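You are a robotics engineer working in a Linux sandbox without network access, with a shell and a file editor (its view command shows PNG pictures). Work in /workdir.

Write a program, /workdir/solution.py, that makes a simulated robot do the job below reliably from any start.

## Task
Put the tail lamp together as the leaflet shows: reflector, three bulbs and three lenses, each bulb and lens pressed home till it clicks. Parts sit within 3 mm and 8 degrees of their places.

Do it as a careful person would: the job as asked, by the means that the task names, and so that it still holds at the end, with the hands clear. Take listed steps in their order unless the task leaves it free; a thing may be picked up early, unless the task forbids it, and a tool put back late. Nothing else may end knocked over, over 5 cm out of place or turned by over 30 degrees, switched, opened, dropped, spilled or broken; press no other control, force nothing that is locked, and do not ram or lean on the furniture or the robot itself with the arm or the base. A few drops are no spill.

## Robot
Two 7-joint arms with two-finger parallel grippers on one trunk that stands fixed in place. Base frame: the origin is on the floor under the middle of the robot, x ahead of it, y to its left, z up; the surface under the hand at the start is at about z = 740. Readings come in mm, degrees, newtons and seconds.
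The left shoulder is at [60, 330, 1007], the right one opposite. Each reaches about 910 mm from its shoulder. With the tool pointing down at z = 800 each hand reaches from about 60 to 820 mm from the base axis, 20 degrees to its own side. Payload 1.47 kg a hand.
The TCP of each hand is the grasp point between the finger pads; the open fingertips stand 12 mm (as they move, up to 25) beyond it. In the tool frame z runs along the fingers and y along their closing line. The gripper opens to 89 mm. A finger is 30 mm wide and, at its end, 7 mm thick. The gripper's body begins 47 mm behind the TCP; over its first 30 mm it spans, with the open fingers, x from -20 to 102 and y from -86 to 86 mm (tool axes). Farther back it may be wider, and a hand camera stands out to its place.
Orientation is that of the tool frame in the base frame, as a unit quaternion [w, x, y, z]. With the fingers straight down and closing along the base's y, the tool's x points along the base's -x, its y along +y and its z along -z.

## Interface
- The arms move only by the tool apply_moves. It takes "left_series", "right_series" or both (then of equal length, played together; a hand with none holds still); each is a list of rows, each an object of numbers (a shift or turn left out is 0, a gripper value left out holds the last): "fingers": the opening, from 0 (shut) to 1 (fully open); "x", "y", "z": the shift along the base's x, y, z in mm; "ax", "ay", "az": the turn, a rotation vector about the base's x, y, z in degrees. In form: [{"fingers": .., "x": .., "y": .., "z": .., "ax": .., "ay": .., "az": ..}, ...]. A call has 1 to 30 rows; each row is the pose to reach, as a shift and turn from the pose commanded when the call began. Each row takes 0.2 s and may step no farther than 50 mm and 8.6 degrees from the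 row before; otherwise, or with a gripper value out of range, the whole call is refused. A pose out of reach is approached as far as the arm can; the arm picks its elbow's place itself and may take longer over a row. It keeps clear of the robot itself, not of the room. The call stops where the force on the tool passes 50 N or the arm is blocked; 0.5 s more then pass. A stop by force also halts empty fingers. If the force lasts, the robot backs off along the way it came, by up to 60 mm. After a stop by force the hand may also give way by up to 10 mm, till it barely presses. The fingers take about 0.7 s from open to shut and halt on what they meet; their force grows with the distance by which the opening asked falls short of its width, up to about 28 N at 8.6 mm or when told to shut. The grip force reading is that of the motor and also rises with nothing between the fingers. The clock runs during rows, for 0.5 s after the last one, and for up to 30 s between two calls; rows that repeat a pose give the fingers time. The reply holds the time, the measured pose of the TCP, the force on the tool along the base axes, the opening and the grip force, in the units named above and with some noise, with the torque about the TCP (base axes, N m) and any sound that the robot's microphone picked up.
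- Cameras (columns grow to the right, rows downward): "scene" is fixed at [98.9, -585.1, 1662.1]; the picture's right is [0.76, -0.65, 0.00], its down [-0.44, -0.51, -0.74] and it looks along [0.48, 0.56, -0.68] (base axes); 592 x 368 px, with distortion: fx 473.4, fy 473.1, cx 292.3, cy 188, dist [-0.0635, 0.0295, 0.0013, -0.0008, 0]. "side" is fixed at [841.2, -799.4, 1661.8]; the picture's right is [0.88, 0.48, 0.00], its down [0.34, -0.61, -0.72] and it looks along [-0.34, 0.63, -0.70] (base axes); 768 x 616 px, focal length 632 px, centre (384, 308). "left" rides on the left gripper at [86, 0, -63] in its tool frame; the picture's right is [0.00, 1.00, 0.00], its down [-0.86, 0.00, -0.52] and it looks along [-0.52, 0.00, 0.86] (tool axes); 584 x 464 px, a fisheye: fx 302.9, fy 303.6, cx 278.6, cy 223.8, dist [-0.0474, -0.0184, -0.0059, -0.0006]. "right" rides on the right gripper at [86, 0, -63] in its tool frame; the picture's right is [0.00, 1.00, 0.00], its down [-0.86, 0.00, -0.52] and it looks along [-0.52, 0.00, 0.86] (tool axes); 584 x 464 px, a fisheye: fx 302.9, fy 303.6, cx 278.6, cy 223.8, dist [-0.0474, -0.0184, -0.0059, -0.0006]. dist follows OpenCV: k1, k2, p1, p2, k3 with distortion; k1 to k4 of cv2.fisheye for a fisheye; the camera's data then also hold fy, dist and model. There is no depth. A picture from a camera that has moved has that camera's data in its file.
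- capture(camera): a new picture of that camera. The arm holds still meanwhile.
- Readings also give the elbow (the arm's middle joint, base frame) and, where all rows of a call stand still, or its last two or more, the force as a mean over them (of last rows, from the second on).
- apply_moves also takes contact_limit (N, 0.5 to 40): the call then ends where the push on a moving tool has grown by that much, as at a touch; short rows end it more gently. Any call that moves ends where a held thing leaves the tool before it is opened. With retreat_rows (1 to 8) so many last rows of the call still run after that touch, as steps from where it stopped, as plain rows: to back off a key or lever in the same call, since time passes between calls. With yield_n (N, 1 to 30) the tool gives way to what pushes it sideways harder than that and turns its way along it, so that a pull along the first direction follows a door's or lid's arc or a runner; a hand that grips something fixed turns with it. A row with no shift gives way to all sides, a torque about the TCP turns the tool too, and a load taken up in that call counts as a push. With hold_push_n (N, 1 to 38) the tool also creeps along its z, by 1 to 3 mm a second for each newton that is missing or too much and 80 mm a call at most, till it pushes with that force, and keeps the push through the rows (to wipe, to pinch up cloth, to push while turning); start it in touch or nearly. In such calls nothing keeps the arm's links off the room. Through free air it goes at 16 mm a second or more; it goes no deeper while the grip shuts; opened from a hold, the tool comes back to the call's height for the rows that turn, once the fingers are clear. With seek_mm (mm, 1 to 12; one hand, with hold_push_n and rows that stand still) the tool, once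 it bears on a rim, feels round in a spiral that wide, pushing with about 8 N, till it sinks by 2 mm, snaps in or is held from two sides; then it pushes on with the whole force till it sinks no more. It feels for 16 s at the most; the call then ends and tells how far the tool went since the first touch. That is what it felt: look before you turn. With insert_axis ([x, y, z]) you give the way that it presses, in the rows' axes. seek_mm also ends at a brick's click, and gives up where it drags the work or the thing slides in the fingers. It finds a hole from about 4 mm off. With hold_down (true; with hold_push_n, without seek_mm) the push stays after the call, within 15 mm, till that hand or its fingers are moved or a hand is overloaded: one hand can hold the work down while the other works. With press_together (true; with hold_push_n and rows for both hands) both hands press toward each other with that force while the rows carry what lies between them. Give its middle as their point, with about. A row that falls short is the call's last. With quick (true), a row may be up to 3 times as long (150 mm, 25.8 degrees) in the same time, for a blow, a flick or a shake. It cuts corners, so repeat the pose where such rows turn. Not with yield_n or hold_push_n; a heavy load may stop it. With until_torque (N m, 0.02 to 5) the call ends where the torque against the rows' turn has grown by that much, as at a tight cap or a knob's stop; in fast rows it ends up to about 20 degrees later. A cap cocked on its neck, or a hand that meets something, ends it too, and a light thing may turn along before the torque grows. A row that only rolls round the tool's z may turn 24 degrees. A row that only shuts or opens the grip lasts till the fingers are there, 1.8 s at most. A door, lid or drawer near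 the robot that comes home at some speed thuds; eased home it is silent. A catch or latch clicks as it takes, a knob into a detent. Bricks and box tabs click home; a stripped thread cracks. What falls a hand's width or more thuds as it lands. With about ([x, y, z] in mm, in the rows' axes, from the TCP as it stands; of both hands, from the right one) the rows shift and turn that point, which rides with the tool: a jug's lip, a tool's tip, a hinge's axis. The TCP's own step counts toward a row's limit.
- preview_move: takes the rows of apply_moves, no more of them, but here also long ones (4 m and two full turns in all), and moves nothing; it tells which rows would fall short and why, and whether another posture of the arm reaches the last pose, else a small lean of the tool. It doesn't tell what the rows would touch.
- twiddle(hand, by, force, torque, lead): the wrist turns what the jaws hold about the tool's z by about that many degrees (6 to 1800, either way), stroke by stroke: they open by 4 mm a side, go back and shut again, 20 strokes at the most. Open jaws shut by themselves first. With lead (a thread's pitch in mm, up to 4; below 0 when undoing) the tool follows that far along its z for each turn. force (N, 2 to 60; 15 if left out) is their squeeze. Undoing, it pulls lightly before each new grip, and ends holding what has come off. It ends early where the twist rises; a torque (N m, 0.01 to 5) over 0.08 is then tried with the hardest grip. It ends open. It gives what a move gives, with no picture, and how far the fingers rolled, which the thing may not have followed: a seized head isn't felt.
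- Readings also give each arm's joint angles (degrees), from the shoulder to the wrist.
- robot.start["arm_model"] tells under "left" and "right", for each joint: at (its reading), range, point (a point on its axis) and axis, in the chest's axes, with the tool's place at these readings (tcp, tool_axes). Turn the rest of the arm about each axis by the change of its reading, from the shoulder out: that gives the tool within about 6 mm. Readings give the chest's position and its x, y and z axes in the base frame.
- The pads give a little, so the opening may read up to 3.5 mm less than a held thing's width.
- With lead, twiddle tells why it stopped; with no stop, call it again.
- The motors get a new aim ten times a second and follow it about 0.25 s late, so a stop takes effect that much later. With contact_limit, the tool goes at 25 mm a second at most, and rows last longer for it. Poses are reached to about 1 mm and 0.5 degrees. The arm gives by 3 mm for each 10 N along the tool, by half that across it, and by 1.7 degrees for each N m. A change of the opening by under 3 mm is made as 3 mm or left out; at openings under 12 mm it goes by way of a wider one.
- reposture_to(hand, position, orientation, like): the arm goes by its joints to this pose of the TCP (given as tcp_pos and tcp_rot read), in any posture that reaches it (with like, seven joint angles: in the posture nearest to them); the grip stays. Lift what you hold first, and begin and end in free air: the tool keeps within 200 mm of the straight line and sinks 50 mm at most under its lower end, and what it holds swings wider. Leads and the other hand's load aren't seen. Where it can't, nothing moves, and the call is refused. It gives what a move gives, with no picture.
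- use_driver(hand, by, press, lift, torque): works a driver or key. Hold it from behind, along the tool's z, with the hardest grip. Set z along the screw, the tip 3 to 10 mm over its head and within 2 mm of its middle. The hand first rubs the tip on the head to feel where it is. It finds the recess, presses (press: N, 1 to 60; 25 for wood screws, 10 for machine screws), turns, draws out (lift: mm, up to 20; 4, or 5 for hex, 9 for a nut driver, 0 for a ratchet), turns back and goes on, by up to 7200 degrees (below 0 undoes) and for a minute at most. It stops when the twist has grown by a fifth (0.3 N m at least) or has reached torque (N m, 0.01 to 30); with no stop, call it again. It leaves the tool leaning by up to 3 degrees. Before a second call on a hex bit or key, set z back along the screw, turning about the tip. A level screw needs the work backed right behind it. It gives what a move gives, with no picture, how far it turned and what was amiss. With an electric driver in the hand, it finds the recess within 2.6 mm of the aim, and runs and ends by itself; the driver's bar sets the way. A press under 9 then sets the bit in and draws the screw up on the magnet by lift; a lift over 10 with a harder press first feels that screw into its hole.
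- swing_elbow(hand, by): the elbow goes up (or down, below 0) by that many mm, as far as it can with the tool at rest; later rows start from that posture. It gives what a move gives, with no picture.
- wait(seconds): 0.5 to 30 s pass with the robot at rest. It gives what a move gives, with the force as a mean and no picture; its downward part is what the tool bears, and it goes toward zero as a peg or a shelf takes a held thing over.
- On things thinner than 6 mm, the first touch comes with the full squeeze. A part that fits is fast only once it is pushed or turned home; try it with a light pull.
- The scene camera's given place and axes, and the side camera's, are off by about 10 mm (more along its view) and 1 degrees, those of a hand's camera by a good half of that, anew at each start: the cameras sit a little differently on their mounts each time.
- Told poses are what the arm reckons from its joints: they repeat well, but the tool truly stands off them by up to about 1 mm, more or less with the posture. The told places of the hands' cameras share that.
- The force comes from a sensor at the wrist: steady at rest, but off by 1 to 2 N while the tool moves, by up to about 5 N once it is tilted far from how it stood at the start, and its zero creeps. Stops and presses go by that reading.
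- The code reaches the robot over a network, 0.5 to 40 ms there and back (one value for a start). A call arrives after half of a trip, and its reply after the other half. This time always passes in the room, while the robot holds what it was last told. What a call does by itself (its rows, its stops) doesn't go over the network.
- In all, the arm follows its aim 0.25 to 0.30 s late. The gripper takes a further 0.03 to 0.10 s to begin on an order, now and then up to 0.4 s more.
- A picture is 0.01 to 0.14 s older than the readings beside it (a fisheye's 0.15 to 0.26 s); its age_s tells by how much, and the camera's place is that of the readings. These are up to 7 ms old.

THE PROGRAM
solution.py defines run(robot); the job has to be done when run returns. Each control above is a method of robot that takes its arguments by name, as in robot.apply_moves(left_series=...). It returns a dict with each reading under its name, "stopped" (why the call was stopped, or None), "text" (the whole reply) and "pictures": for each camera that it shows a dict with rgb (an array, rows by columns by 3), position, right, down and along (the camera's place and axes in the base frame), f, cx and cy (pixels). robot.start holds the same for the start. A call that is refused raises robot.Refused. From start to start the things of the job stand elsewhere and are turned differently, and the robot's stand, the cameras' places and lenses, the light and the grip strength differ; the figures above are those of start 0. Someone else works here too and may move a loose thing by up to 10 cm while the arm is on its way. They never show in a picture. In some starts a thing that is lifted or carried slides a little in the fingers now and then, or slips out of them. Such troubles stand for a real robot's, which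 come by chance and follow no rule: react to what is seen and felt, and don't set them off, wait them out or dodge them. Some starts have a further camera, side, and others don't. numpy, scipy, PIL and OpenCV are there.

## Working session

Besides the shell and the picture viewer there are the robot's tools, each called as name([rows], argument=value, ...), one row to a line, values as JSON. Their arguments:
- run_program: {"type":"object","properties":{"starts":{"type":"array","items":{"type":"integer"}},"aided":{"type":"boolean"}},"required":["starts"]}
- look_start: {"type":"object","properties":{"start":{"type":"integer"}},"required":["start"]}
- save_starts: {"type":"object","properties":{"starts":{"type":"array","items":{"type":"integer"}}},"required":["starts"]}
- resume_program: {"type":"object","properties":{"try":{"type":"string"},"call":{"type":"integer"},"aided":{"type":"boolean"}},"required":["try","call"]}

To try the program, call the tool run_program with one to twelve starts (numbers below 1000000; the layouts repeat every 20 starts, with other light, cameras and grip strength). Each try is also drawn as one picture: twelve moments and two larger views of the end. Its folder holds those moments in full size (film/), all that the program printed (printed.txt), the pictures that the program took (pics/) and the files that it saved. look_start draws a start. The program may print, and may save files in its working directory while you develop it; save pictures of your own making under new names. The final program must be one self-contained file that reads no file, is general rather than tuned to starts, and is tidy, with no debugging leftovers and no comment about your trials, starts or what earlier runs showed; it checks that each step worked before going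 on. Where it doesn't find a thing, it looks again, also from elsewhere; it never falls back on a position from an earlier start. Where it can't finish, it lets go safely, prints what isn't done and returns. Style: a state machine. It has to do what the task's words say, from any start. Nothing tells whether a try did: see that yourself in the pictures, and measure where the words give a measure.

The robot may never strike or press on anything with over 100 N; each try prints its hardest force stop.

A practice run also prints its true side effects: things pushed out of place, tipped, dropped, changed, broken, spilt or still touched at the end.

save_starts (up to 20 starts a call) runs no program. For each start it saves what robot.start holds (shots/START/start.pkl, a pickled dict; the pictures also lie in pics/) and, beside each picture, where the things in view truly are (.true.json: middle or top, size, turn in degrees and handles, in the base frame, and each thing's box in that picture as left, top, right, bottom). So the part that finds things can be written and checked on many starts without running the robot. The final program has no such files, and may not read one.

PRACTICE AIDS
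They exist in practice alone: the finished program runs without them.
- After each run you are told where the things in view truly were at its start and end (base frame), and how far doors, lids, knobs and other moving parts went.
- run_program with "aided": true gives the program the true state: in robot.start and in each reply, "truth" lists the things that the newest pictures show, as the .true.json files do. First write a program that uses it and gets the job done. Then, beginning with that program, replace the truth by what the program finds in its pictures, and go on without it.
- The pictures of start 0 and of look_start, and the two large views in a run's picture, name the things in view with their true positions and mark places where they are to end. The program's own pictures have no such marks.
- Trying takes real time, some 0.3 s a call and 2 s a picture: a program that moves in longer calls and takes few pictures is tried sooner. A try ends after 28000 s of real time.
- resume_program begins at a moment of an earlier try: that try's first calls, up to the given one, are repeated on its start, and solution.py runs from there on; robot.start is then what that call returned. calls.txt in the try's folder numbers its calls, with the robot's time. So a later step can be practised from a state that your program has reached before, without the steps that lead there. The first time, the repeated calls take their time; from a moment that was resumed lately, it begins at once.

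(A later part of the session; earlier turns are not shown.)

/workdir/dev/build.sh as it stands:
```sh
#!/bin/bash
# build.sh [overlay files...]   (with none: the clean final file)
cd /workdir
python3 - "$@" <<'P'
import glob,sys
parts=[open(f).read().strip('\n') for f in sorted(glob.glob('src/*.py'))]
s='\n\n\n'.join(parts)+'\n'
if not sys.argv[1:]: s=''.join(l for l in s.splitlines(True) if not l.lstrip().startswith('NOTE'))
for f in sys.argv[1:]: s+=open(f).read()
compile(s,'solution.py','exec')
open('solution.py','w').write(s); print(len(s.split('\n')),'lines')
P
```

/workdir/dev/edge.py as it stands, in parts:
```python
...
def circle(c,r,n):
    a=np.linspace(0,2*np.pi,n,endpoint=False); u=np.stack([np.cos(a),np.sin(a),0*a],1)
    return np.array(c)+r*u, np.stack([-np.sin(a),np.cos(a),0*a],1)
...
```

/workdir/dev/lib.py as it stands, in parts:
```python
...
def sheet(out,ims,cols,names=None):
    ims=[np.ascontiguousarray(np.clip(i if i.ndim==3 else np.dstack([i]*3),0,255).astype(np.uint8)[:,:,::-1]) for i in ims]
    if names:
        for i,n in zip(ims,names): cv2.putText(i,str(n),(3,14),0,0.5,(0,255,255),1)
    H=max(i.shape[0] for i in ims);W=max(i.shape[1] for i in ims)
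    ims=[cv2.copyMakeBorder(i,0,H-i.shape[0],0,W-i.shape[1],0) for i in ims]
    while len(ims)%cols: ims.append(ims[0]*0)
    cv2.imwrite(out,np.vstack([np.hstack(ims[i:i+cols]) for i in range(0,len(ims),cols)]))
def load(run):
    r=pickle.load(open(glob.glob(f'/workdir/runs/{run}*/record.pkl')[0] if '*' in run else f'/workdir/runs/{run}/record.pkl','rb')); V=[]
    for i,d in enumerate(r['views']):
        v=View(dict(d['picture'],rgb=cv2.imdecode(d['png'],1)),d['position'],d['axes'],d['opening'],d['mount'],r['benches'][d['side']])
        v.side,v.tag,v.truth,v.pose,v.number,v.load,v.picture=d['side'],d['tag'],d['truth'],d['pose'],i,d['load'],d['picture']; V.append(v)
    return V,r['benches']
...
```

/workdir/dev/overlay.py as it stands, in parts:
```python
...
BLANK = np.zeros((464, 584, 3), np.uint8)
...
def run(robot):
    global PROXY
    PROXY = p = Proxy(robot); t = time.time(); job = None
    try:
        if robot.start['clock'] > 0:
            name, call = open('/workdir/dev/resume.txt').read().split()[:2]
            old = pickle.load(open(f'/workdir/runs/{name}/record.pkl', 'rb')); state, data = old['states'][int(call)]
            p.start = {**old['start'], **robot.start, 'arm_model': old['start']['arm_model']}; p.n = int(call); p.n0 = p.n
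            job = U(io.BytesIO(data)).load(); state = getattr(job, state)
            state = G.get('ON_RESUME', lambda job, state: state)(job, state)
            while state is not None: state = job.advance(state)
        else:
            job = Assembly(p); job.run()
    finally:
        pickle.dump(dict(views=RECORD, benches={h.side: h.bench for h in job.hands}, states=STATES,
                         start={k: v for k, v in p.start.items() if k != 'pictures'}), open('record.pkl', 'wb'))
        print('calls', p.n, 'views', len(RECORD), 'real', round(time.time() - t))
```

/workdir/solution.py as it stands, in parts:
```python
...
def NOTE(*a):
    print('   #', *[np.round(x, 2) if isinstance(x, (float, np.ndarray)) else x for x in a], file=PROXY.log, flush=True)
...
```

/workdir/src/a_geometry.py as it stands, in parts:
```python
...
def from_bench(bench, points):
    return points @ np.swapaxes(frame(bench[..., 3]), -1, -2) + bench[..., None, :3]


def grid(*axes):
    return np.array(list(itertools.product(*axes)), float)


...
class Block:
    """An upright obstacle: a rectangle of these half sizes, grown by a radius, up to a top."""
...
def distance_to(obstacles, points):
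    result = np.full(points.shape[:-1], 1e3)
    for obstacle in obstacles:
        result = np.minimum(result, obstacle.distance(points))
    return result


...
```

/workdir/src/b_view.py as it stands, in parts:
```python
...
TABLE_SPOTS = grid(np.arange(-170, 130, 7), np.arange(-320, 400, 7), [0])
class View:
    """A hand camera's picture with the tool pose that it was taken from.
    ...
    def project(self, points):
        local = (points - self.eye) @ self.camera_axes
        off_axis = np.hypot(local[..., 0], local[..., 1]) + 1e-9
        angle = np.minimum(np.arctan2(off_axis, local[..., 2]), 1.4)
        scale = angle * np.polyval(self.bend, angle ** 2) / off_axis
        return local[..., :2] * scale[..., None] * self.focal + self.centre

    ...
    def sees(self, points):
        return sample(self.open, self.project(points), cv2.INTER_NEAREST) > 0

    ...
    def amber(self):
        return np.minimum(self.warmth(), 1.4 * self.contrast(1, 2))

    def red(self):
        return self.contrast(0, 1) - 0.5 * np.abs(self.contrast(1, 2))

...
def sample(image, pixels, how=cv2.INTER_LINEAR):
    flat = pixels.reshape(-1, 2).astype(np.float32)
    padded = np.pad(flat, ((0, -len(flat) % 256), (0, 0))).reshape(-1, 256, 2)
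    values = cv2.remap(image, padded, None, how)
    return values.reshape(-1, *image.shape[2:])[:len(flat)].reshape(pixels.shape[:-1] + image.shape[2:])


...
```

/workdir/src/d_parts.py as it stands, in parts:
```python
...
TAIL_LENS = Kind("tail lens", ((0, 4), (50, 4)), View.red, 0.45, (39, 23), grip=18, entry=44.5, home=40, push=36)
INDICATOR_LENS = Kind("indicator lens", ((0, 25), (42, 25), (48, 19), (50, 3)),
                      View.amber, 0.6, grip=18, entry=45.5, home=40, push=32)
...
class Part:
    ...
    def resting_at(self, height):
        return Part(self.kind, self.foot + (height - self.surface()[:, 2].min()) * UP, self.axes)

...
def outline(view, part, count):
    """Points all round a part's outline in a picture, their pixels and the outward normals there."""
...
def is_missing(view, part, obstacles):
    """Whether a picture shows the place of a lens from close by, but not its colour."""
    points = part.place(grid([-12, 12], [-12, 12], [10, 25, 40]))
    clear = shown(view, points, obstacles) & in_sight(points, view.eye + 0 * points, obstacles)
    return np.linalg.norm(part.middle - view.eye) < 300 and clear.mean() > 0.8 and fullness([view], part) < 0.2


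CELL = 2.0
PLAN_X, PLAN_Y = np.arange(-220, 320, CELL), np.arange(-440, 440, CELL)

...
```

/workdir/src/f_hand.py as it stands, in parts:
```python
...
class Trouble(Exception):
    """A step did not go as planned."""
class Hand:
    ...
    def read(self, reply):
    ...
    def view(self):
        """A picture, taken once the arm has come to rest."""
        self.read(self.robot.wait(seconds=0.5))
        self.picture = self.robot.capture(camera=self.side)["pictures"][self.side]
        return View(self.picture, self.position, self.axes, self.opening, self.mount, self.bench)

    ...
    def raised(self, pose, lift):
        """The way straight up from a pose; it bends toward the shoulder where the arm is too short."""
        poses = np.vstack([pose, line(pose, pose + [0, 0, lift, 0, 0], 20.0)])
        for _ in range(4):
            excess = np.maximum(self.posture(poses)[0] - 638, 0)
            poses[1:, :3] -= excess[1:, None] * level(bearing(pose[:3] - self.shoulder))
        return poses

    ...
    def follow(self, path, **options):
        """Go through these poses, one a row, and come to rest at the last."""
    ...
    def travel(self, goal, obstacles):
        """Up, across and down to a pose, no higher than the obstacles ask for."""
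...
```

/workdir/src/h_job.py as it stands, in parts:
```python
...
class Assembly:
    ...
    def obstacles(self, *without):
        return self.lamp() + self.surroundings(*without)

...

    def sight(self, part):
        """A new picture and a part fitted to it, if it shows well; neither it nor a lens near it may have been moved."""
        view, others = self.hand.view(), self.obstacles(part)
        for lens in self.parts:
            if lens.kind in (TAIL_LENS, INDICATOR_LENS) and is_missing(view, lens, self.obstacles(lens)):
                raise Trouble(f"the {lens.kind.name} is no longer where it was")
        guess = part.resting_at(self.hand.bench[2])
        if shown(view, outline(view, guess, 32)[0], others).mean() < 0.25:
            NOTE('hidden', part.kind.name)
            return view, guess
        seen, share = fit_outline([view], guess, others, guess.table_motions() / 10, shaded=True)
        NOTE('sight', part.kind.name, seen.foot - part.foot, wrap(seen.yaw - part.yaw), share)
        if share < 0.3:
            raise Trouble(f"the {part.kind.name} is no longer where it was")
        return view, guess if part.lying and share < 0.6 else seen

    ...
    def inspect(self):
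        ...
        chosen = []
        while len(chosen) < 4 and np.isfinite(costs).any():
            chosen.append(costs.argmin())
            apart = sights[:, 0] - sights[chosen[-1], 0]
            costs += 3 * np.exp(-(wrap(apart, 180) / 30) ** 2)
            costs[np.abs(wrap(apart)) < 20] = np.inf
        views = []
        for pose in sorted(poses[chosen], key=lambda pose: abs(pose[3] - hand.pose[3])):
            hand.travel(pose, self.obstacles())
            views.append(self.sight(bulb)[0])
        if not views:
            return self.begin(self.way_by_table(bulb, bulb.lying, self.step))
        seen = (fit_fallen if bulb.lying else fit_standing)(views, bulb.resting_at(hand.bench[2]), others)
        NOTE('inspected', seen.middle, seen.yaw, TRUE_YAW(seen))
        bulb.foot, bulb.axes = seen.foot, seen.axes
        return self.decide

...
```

```bash
cd /workdir; cat > dev/t47.py <<'E'
exec(open('/workdir/dev/lib.py').read())
import io,re,os
G=globals(); PROXY=None; BLANK=None
class U(pickle.Unpickler):
    def persistent_load(s,k): return G.get(k)
NEARBY = grid(np.arange(-130, 131, 5), np.arange(-130, 131, 5), [0])
def stray(view, obstacles, margin=5):
    spots = np.r_[view.position[:2], view.bench[2]] + NEARBY
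    spots = spots[view.sees(spots)]
    out=[]
    for im,th in ((view.red(),0.25),(view.amber(),0.45)):
        s = spots[sample(im, view.project(spots)) > th]
        lines = s[:,None] + np.linspace(0,1,80)[:,None]*(view.eye - s)[:,None]
        out.append(int((distance_to(obstacles[1:], lines).min(-1) > margin).sum()))
    return out
R=[]
for path in sorted(glob.glob('/workdir/runs/*/record.pkl')):
    run=path.split('/')[-2]
    if not any(run.startswith(a) for a in sys.argv[1:]): continue
    r=pickle.load(open(path,'rb'))
    if not r.get('states'): continue
    calls={int(m[2]):int(m[1]) for m in re.finditer(r'^(\d+) capture (\d+)',open(path.replace('record.pkl','log.txt')).read(),re.M)}
    for i,d in enumerate(r['views']):
        if 'sight' not in d['tag']: continue
        ks=[k for k in r['states'] if k<=calls[i]-1]
        if not ks: continue
        try: job=U(io.BytesIO(r['states'][max(ks)][1])).load()
        except Exception as e: print(run,'unpickle',e); break
        v=View(dict(d['picture'],rgb=cv2.imdecode(d['png'],1)),d['position'],d['axes'],d['opening'],d['mount'],r['benches'][d['side']])
        t=time.time(); s=stray(v,job.obstacles())
        R.append((run,i,d['tag'].split('/')[:3],*s))
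        if max(s)>3: print(*R[-1],round(time.time()-t,2),flush=True)
print(len(R),'views')
E
(timeout 500 python3 dev/t47.py 050 049 036 037 035 033 > /tmp/a.txt 2>&1 &  timeout 500 python3 dev/t47.py 032 027 026 > /tmp/b.txt 2>&1; wait); cat /tmp/a.txt /tmp/b.txt | cut -c1-150 | head -120
```

```text
033_start124 53 ['sight', 'aim_grasp', 'reach'] 0 99 0.03
033_start124 104 ['sight', 'aim_grasp', 'approach'] 0 115 0.03
033_start124 153 ['sight', 'aim_grasp', 'approach'] 0 67 0.02
033_start124 160 ['sight', 'aim_grasp', 'approach'] 0 21 0.03
033_start124 203 ['sight', 'aim_grasp', 'approach'] 0 63 0.03
033_start124 252 ['sight', 'aim_grasp', 'approach'] 0 19 0.03
033_start124 301 ['sight', 'aim_grasp', 'approach'] 0 29 0.03
033_start126 64 ['sight', 'aim_grasp', 'approach'] 0 11 0.05
033_start126 112 ['sight', 'aim_grasp', 'approach'] 0 4 0.03
033_start126 113 ['sight', 'aim_grasp', 'reach'] 0 16 0.04
033_start126 178 ['sight', 'aim_grasp', 'reach'] 0 13 0.03
033_start128 36 ['sight', 'aim_grasp', 'reach'] 31 0 0.02
033_start128 107 ['sight', 'aim_grasp', 'approach'] 0 4 0.03
033_start128 215 ['sight', 'aim_grasp', 'approach'] 0 6 0.03
033_start129 47 ['sight', 'aim_grasp', 'approach'] 210 0 0.03
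033_start129 189 ['sight', 'aim_grasp', 'reach'] 0 5 0.02
037_start23 69 ['sight', 'aim_grasp', 'reach'] 234 0 0.05
050_start174 23 ['sight', 'inspect', 'advance'] 105 0 0.03
050_start174 24 ['sight', 'inspect', 'advance'] 89 0 0.03
050_start174 25 ['sight', 'inspect', 'advance'] 202 0 0.04
050_start174 26 ['sight', 'inspect', 'advance'] 159 0 0.05
050_start174 27 ['sight', 'aim_grasp', 'approach'] 193 0 0.04
050_start174 28 ['sight', 'aim_grasp', 'reach'] 129 0 0.03
050_start174 29 ['sight', 'aim_grasp', 'reach'] 83 0 0.03
1629 views
032_start114 35 ['sight', 'inspect', 'advance'] 0 12 0.01
032_start114 36 ['sight', 'aim_grasp', 'approach'] 0 46 0.02
032_start118 19 ['sight', 'aim_grasp', 'approach'] 164 0 0.04
1788 views
```

```bash
cd /workdir; cat > dev/t48.py <<'E'
exec(open('/workdir/dev/t47.py').read().split('R=[]')[0])
cases=[('033_start124',53),('033_start124',104),('033_start126',113),('033_start128',36),('033_start129',47),('037_start23',69),('032_start114',36),('032_start118',19),('050_start174',23)]
ims=[]
for run,i in cases:
    path=f'/workdir/runs/{run}/record.pkl'; r=pickle.load(open(path,'rb')); d=r['views'][i]
    calls={int(m[2]):int(m[1]) for m in re.finditer(r'^(\d+) capture (\d+)',open(path.replace('record.pkl','log.txt')).read(),re.M)}
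    job=U(io.BytesIO(r['states'][max(k for k in r['states'] if k<=calls[i]-1)][1])).load()
    v=View(dict(d['picture'],rgb=cv2.imdecode(d['png'],1)),d['position'],d['axes'],d['opening'],d['mount'],r['benches'][d['side']])
    im=v.rgb.copy()
    spots = np.r_[v.position[:2], v.bench[2]] + NEARBY; spots = spots[v.sees(spots)]
    s=spots[(sample(v.red(),v.project(spots))>0.25)|(sample(v.amber(),v.project(spots))>0.45)]
    lines = s[:,None] + np.linspace(0,1,80)[:,None]*(v.eye - s)[:,None]
    for q in v.project(s[distance_to(job.obstacles()[1:], lines).min(-1) > 5]): cv2.circle(im,tuple(q.round().astype(int).tolist()),1,(0,255,0),-1)
    for p in job.parts:
        for q in outline(v,p,48)[1]: cv2.circle(im,tuple(q.round().astype(int).tolist()),1,(0,120,255),-1)
    ims.append(cv2.resize(im,None,fx=.75,fy=.75,interpolation=cv2.INTER_AREA))
sheet(OUT,ims,3,[f'{a} {b}' for a,b in cases])
E
python3 dev/t48.py
```

```text
(no output)
```

View /workdir/pics/v1.png

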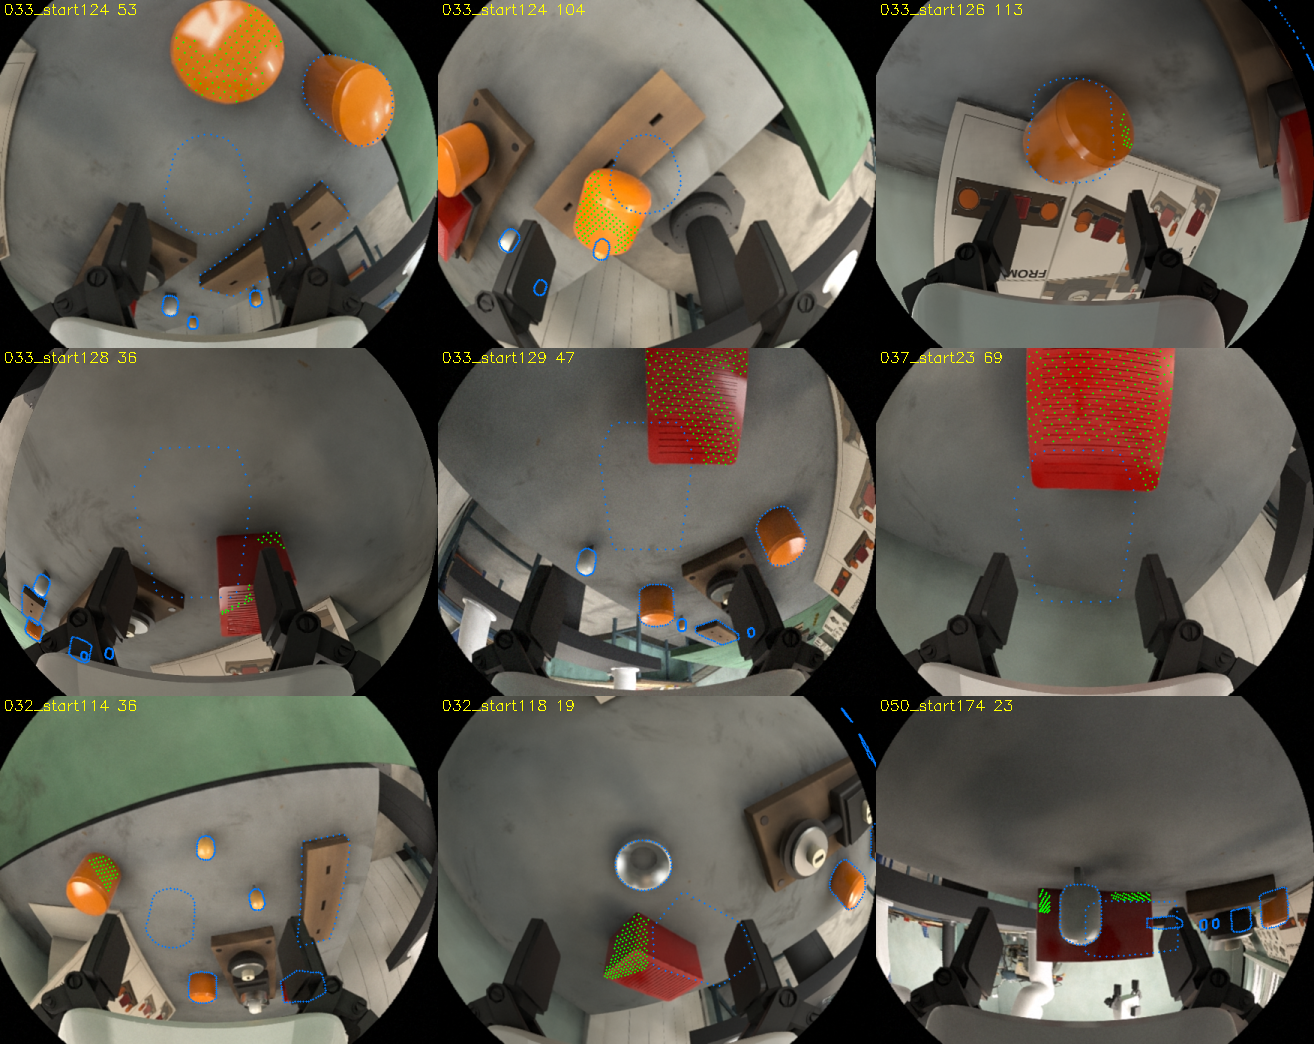

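```bash
cd /workdir; python3 - <<'E'
import re
p='src/d_parts.py'; s=open(p).read()
old='''CELL = 2.0
'''
new='''def shows_stray_lens(view, obstacles):
    """Whether a picture shows the colour of a lens near the hand, where it should show the bare table."""
    spots = from_bench(view.bench, TABLE_SPOTS)
    spots = spots[view.sees(spots) & (np.linalg.norm((spots - view.position)[:, :2], axis=1) < 160)]
    pixels = view.project(spots)
    spots = spots[(sample(view.red(), pixels) > 0.25) | (sample(view.amber(), pixels) > 0.45)] if len(spots) else spots
    return (distance_to(obstacles[1:], np.linspace(spots, view.eye, 80)).min(0) > 5).sum() > 5


CELL = 2.0
'''
assert s.count(old)==1; open(p,'w').write(s.replace(old,new))
p='src/h_job.py'; s=open(p).read()
old=s[s.index('    def sight(self, part):'):s.index('        guess = part.resting_at(self.hand.bench[2])')]
new='''    def watch(self):
        """A new picture, in which no lens may have been moved; a colour that new surveys can't explain is no lens."""
        view = self.hand.view()
        for lens in self.parts:
            if lens.kind in (TAIL_LENS, INDICATOR_LENS) and is_missing(view, lens, self.obstacles(lens)):
                raise Trouble(f"the {lens.kind.name} is no longer where it was")
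        if self.setbacks < 5 and shows_stray_lens(view, self.obstacles()):
            raise Trouble("a lens stands where the table was bare")
        return view

    def sight(self, part):
        """A new picture and a part fitted to it, if it shows well; it has to be about where it was."""
        view, others = self.watch(), self.obstacles(part)
'''
s=s.replace(old,new)
old='''            hand.travel(pose, self.obstacles())
            views.append(self.sight(bulb)[0])
'''
new='''            way_down = hand.raised(pose, 60)[::-1]
            hand.travel(way_down[0], self.obstacles())
            self.watch()
            hand.follow(way_down[1:], contact_limit=6)
            if hand.stopped:
                raise Trouble(f"the fingers met something near the {bulb.kind.name}")
            views.append(self.sight(bulb)[0])
'''
assert s.count(old)==1; open(p,'w').write(s.replace(old,new))
E
python3 - <<'E'
exec(open('/workdir/dev/lib.py').read())
print(sample(np.zeros((10,10),np.float32),np.zeros((1,2))).shape)
try: print(sample(np.zeros((10,10),np.float32),np.zeros((0,2))).shape)
except Exception as e: print('ERR',type(e))
print(np.linspace(np.zeros((0,3)),np.ones(3),80).shape, distance_to([Block(np.zeros(3),1)],np.linspace(np.zeros((0,3)),np.ones(3),80)).min(0).shape)
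E
```

```text
(1,)
ERR <class 'cv2.error'>
(80, 0, 3) (0,)
```

```bash
cd /workdir; python3 - <<'E'
p='src/b_view.py'; s=open(p).read()
old="((0, -len(flat) % 256), (0, 0))"; assert s.count(old)==1
open(p,'w').write(s.replace(old,"((0, 256 - len(flat) % 256), (0, 0))"))
p='src/d_parts.py'; s=open(p).read()
old=s[s.index("    spots = spots[view.sees(spots) & (np.linalg.norm((spots - view"):s.index("    return (distance_to(obstacles[1:], np.linspace(spots")]
new='''    pixels, near = view.project(spots), np.linalg.norm((spots - view.position)[:, :2], axis=1) < 160
    spots = spots[near & view.sees(spots) & ((sample(view.red(), pixels) > 0.25) | (sample(view.amber(), pixels) > 0.45))]
'''
open(p,'w').write(s.replace(old,new))
p='src/b_view.py'; s=open(p).read()
open(p,'w').write(s.replace("((0, 256 - len(flat) % 256), (0, 0))","((0, -len(flat) % 256), (0, 0))"))
E
grep -n "def shows_stray_lens" -A8 src/d_parts.py
sed -i 's/t=time.time(); s=stray(v,job.obstacles())/t=time.time(); s=[9*shows_stray_lens(v,job.obstacles())]/' dev/t47.py
(timeout 500 python3 dev/t47.py 050 049 036 037 035 033 019 020 021 022 > /tmp/a.txt 2>&1 &  timeout 500 python3 dev/t47.py 032 027 026 025 024 023 029 03[019] 04[0-5] > /tmp/b.txt 2>&1; wait); cat /tmp/a.txt /tmp/b.txt | cut -c1-150 | awk '{printf "%s %s; ", $1, $2} END{print ""}'
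```

```text
219:def shows_stray_lens(view, obstacles):
220-    """Whether a picture shows the colour of a lens near the hand, where it should show the bare table."""
221-    spots = from_bench(view.bench, TABLE_SPOTS)
222-    pixels, near = view.project(spots), np.linalg.norm((spots - view.position)[:, :2], axis=1) < 160
223-    spots = spots[near & view.sees(spots) & ((sample(view.red(), pixels) > 0.25) | (sample(view.amber(), pixels) > 0.45))]
224-    return (distance_to(obstacles[1:], np.linspace(spots, view.eye, 80)).min(0) > 5).sum() > 5
225-
226-
227-CELL = 2.0
033_start124 53; 033_start124 104; 033_start124 153; 033_start124 160; 033_start124 203; 033_start124 301; 033_start128 36; 033_start129 47; 037_start23 69; 050_start174 23; 050_start174 24; 050_start174 25; 050_start174 26; 050_start174 27; 050_start174 28; 050_start174 29; 3104 views; 026_start43 79; 029_start107 52; 032_start114 36; 032_start118 19; 2765 views; 
```

```bash
cd /workdir; sed -i "s/^cases=.*/cases=[('026_start43',79),('029_start107',52)]/; s/spots = np.r_\[v.position\[:2\], v.bench\[2\]\] + NEARBY;/spots=from_bench(v.bench,TABLE_SPOTS);/; s/fx=.75,fy=.75/fx=1,fy=1/; s/sheet(OUT,ims,3/sheet(OUT,ims,2/" dev/t48.py; python3 dev/t48.py
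```

```text
(no output)
```

View /workdir/pics/v1.png

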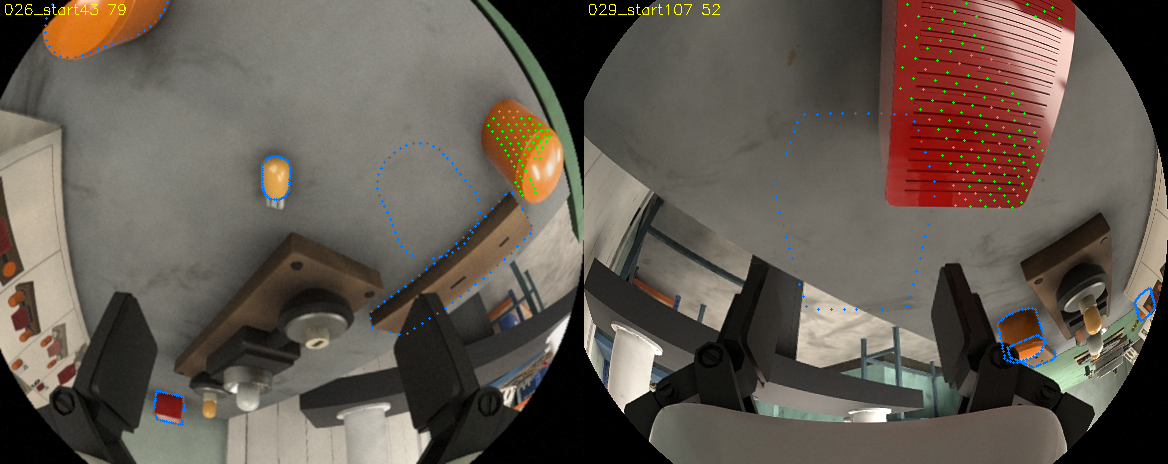

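```bash
cd /workdir; echo "050_start174 87" > dev/resume.txt; dev/build.sh dev/overlay.py
```

```text
1832 lines
```

resume_program(try="050_start174", call=87, aided=true)

```text
start 174: the program crashed; ended at 141 s after 0 calls; force stops 0; side effects: none; picture: runs/051_start174/film.png
truly, at the start (base frame, mm): reflector bowl middle [608.0, 41.0, 748.0], turned -115.0 degrees; stop lamp bulb middle [603.0, 272.0, 758.0], turned 70.0 degrees; tail lamp lens middle [585.0, 140.0, 765.0], turned 139.0 degrees; indicator bulb middle [700.0, -232.0, 755.0], turned -89.0 degrees; indicator bulb middle [665.0, -158.0, 755.0], turned 93.0 degrees; indicator lens middle [759.0, -154.0, 765.0], turned -112.0 degrees; indicator lens middle [780.0, 48.0, 765.0], turned 157.0 degrees; bulb holder middle [585.0, -120.0, 748.0], turned -90.0 degrees
truly, at the end (base frame, mm): reflector bowl middle [690.0, 50.0, 794.0], turned -11.0 degrees; stop lamp bulb middle [603.0, 272.0, 758.0], turned 70.0 degrees; tail lamp lens middle [585.0, 140.0, 765.0], turned 139.0 degrees; indicator bulb middle [700.0, -232.0, 755.0], turned -89.0 degrees; indicator bulb middle [665.0, -158.0, 755.0], turned 93.0 degrees; indicator lens middle [759.0, -154.0, 765.0], turned -112.0 degrees; indicator lens middle [780.0, 48.0, 765.0], turned 157.0 degrees; bulb holder middle [585.0, -120.0, 748.0], turned -90.0 degrees; lamp leaflet middle [965.0, 26.0, 873.0], turned -102.0 degrees; bright drive sprocket middle [720.0, -515.0, 757.0], turned -90.0 degrees; sprocket board middle [720.0, -515.0, 747.0], turned -90.0 degrees
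truly, parts that move: door turns from 0 (shut) to 100 (open) degrees: 0 at the start, 0 to 0 on the way, 0 at the end
calls 87 views 0 real 0
Traceback (most recent call last):
  File "solution.py", line 1823, in run
    job = U(io.BytesIO(data)).load(); state = getattr(job, state)
                                              ~~~~~~~^^^^^^^^^^^^
AttributeError: 'Assembly' object has no attribute '<lambda>'
```

```bash
cd /workdir; python3 - <<'E'
import pickle
r=pickle.load(open('runs/050_start174/record.pkl','rb'))
print([(k,v[0]) for k,v in r['states'].items()][:14])
p='dev/overlay.py'; s=open(p).read()
s=s.replace("name, call = open('/workdir/dev/resume.txt').read().split()[:2]","name, call, *more = open('/workdir/dev/resume.txt').read().split()")
s=s.replace("state = getattr(job, state)\n","state = getattr(job, more[0] if more and state == '<lambda>' else state)\n")
open(p,'w').write(s)
E
grep -n ">>" runs/050_start174/log.txt | sed -n 1,24p | tr '\n' ' '; echo "050_start174 87 choose" > dev/resume.txt; dev/build.sh dev/overlay.py; cat dev/jam.py
```

```text
[(60, '<lambda>'), (64, 'reach'), (72, '_staged'), (73, 'carry'), (77, 'gauge'), (80, 'press'), (82, 'release'), (84, 'check'), (87, '<lambda>'), (106, 'decide'), (110, 'reach'), (118, '_staged'), (119, 'carry'), (123, 'gauge')]
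1:>> find_lamp 0 5:>> calibrate_hands 3 46:>> survey 41 67:>> <lambda> 60 68:>> decide 60 70:>> approach 60 76:>> reach 64 87:>> _staged 72 89:>> carry 73 94:>> gauge 77 95:>> seat 77 100:>> press 80 104:>> release 82 107:>> check 84 112:>> <lambda> 87 113:>> inspect 87 138:>> decide 106 140:>> approach 106 146:>> reach 110 157:>> _staged 118 160:>> carry 119 165:>> gauge 123 178:>> seat 131 294:>> press 196 1832 lines


_grip = Assembly.grip
import random
ERRS = [(4, 0, 12), (4, 2, -12), (3, -3, 8), (5, 0, -18), (-4, 0, 10), (-3, 3, -8), (-5, -2, 0), (0, 5, 12), (3, 3, 0), (-3, -3, 14)]
def _staged(self):
    state = _grip(self)
    hand = self.hand
    if hand.load.kind.blade and self.transfer.step and not self.setbacks:
        dz, dx, turn = random.Random(int(abs(hand.position[0]) * 10)).choice(ERRS)
        hand.hold(hand.held().shifted(np.r_[-dx * level(hand.pose[3]) - dz * UP, 0, 0, turn]))
        NOTE('STAGED', dz, dx, turn)
    return state
Assembly.grip = _staged
_choose = Assembly.choose
Assembly.choose = lambda self: None if len(self.steps) <= 3 or self.robot.n > 450 else _choose(self)
```

resume_program(try="050_start174", call=87, aided=true)

```text
start 174: the program ran to its end; ended at 696 s after 413 calls; force stops 0; side effects: none; picture: runs/052_start174/film.png
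truly, at the start (base frame, mm): reflector bowl middle [608.0, 41.0, 748.0], turned -115.0 degrees; stop lamp bulb middle [603.0, 272.0, 758.0], turned 70.0 degrees; tail lamp lens middle [585.0, 140.0, 765.0], turned 139.0 degrees; indicator bulb middle [700.0, -232.0, 755.0], turned -89.0 degrees; indicator bulb middle [665.0, -158.0, 755.0], turned 93.0 degrees; indicator lens middle [759.0, -154.0, 765.0], turned -112.0 degrees; indicator lens middle [780.0, 48.0, 765.0], turned 157.0 degrees; bulb holder middle [585.0, -120.0, 748.0], turned -90.0 degrees
truly, at the end (base frame, mm): reflector bowl middle [689.0, 49.0, 794.0], turned -11.0 degrees; stop lamp bulb middle [690.0, 50.0, 806.0], turned 89.0 degrees; tail lamp lens middle [690.0, 50.0, 805.0], turned 90.0 degrees; indicator bulb middle [690.0, -50.0, 803.0], turned -93.0 degrees; indicator bulb middle [690.0, 150.0, 803.0], turned 86.0 degrees; indicator lens middle [690.0, -50.0, 805.0], turned -113.0 degrees; indicator lens middle [690.0, 150.0, 805.0], turned 157.0 degrees; bright drive sprocket middle [720.0, -515.0, 757.0], turned -90.0 degrees; sprocket board middle [720.0, -515.0, 747.0], turned -90.0 degrees; bulb holder middle [585.0, -120.0, 748.0], turned -90.0 degrees; door middle [51.0, 572.0, 999.0], turned to 0.0 degrees (shut 0.0, open 100.0)
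truly, parts that move: door turns from 0 (shut) to 100 (open) degrees: 0 at the start, 0 to 0 on the way, 0 at the end
inspect: a lens stands where the table was bare
The stop bulb has clicked home.
The indicator bulb has clicked home.
The indicator bulb has clicked home.
The tail lens has clicked home.
The indicator lens has clicked home.
The indicator lens has clicked home.
calls 500 views 65 real 544
```

```bash
cd /workdir; cut -c1-170 runs/052_start174/log.txt | sed -n 1,24p; dev/build.sh; grep -c "NOTE\|truth" solution.py; cp solution.py backup/clean_053.py; cp -r src backup/src_053
```

```text
>> choose 87
>> inspect 87
88 145.6 go_to/swing_to/travel/inspect l [603.3 272.3 838.5] F [ 0.  -0.5  0.5] M [ 0.1  -0.01 -0.02] w 88.7 j [-8 42  1 83 31 83 42] 
89 146.6 view/watch/inspect l [603.4 272.2 838.2] F [ 0.  -0.4  0.3] M [ 0.07  0.   -0.01] w 88.7 j [-8 42  1 82 31 84 42] 
90 capture 0
>> recover 90
91 147.9 rise/recover l [603.9 272.  870.5] F [-0.2 -0.2  0.6] M [ 0.07 -0.04  0.01] w 88.7 j [-8 39  1 81 30 87 44] 
92 148.6 open_to/recover l [603.8 271.9 870.2] F [-0.3 -0.2  0.5] M [ 0.07 -0.05  0.02] w 88.7 j [-8 39  1 81 30 87 44] 
>> survey 92
93 153.9 go_to/swing_to/travel/look_round/survey l [667.4 292.1 929.1] F [ 0.2 -0.1  0.2] M [0.01 0.04 0.  ] w 88.7 j [   2   23    4   95  -10   55 -133] 
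94 154.9 view/look_round/survey l [667.5 292.1 929.1] F [ 0.1 -0.1  0.2] M [0.02 0.03 0.  ] w 88.7 j [   2   23    4   95  -10   55 -133] 
95 capture 1
96 159.5 go_to/swing_to/travel/look_round/survey l [644.5 300.7 930.9] F [0.1 0.  0.5] M [0.01 0.05 0.01] w 88.7 j [  7  12  -4 116  -1  33   4] 
97 160.5 view/look_round/survey l [644.3 300.3 931. ] F [0.2 0.  0.4] M [0.   0.06 0.  ] w 88.7 j [  7  12  -4 116  -1  33   4] 
98 capture 2
99 164.1 go_to/swing_to/travel/look_round/survey l [676.6 324.3 913.1] F [0.3 0.  0.1] M [0.02 0.06 0.01] w 88.7 j [ 2 31 -1 83  1 66 96] 
100 165.2 view/look_round/survey l [676.7 323.8 913.2] F [0.5 0.1 0.3] M [-0.01  0.08  0.  ] w 88.7 j [ 2 31 -1 83  1 66 96] 
101 capture 3
102 171.1 go_to/swing_to/travel/look_round/survey l [666.1  46.8 929.3] F [ 0.4 -0.1  0.2] M [-0.01  0.06  0.01] w 88.7 j [  26   35    1   76   -8   61 -138] 
103 172.1 view/look_round/survey l [666.3  47.4 929.4] F [0.  0.4 0.1] M [-0.05  0.01  0.  ] w 88.7 j [  26   35    1   76   -8   61 -138] 
104 capture 4
105 176.2 go_to/swing_to/travel/look_round/survey l [648.   64.4 931.3] F [ 0.1 -0.3  0. ] M [0.04 0.02 0.02] w 88.7 j [ 25  22  -1 101   1  37   0] 
106 177.2 view/look_round/survey l [648.1  64.4 931.1] F [ 0.  -0.2  0.2] M [0.03 0.02 0.02] w 88.7 j [ 25  22  -1 101   1  37   0] 
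107 capture 5
1738 lines
0
```

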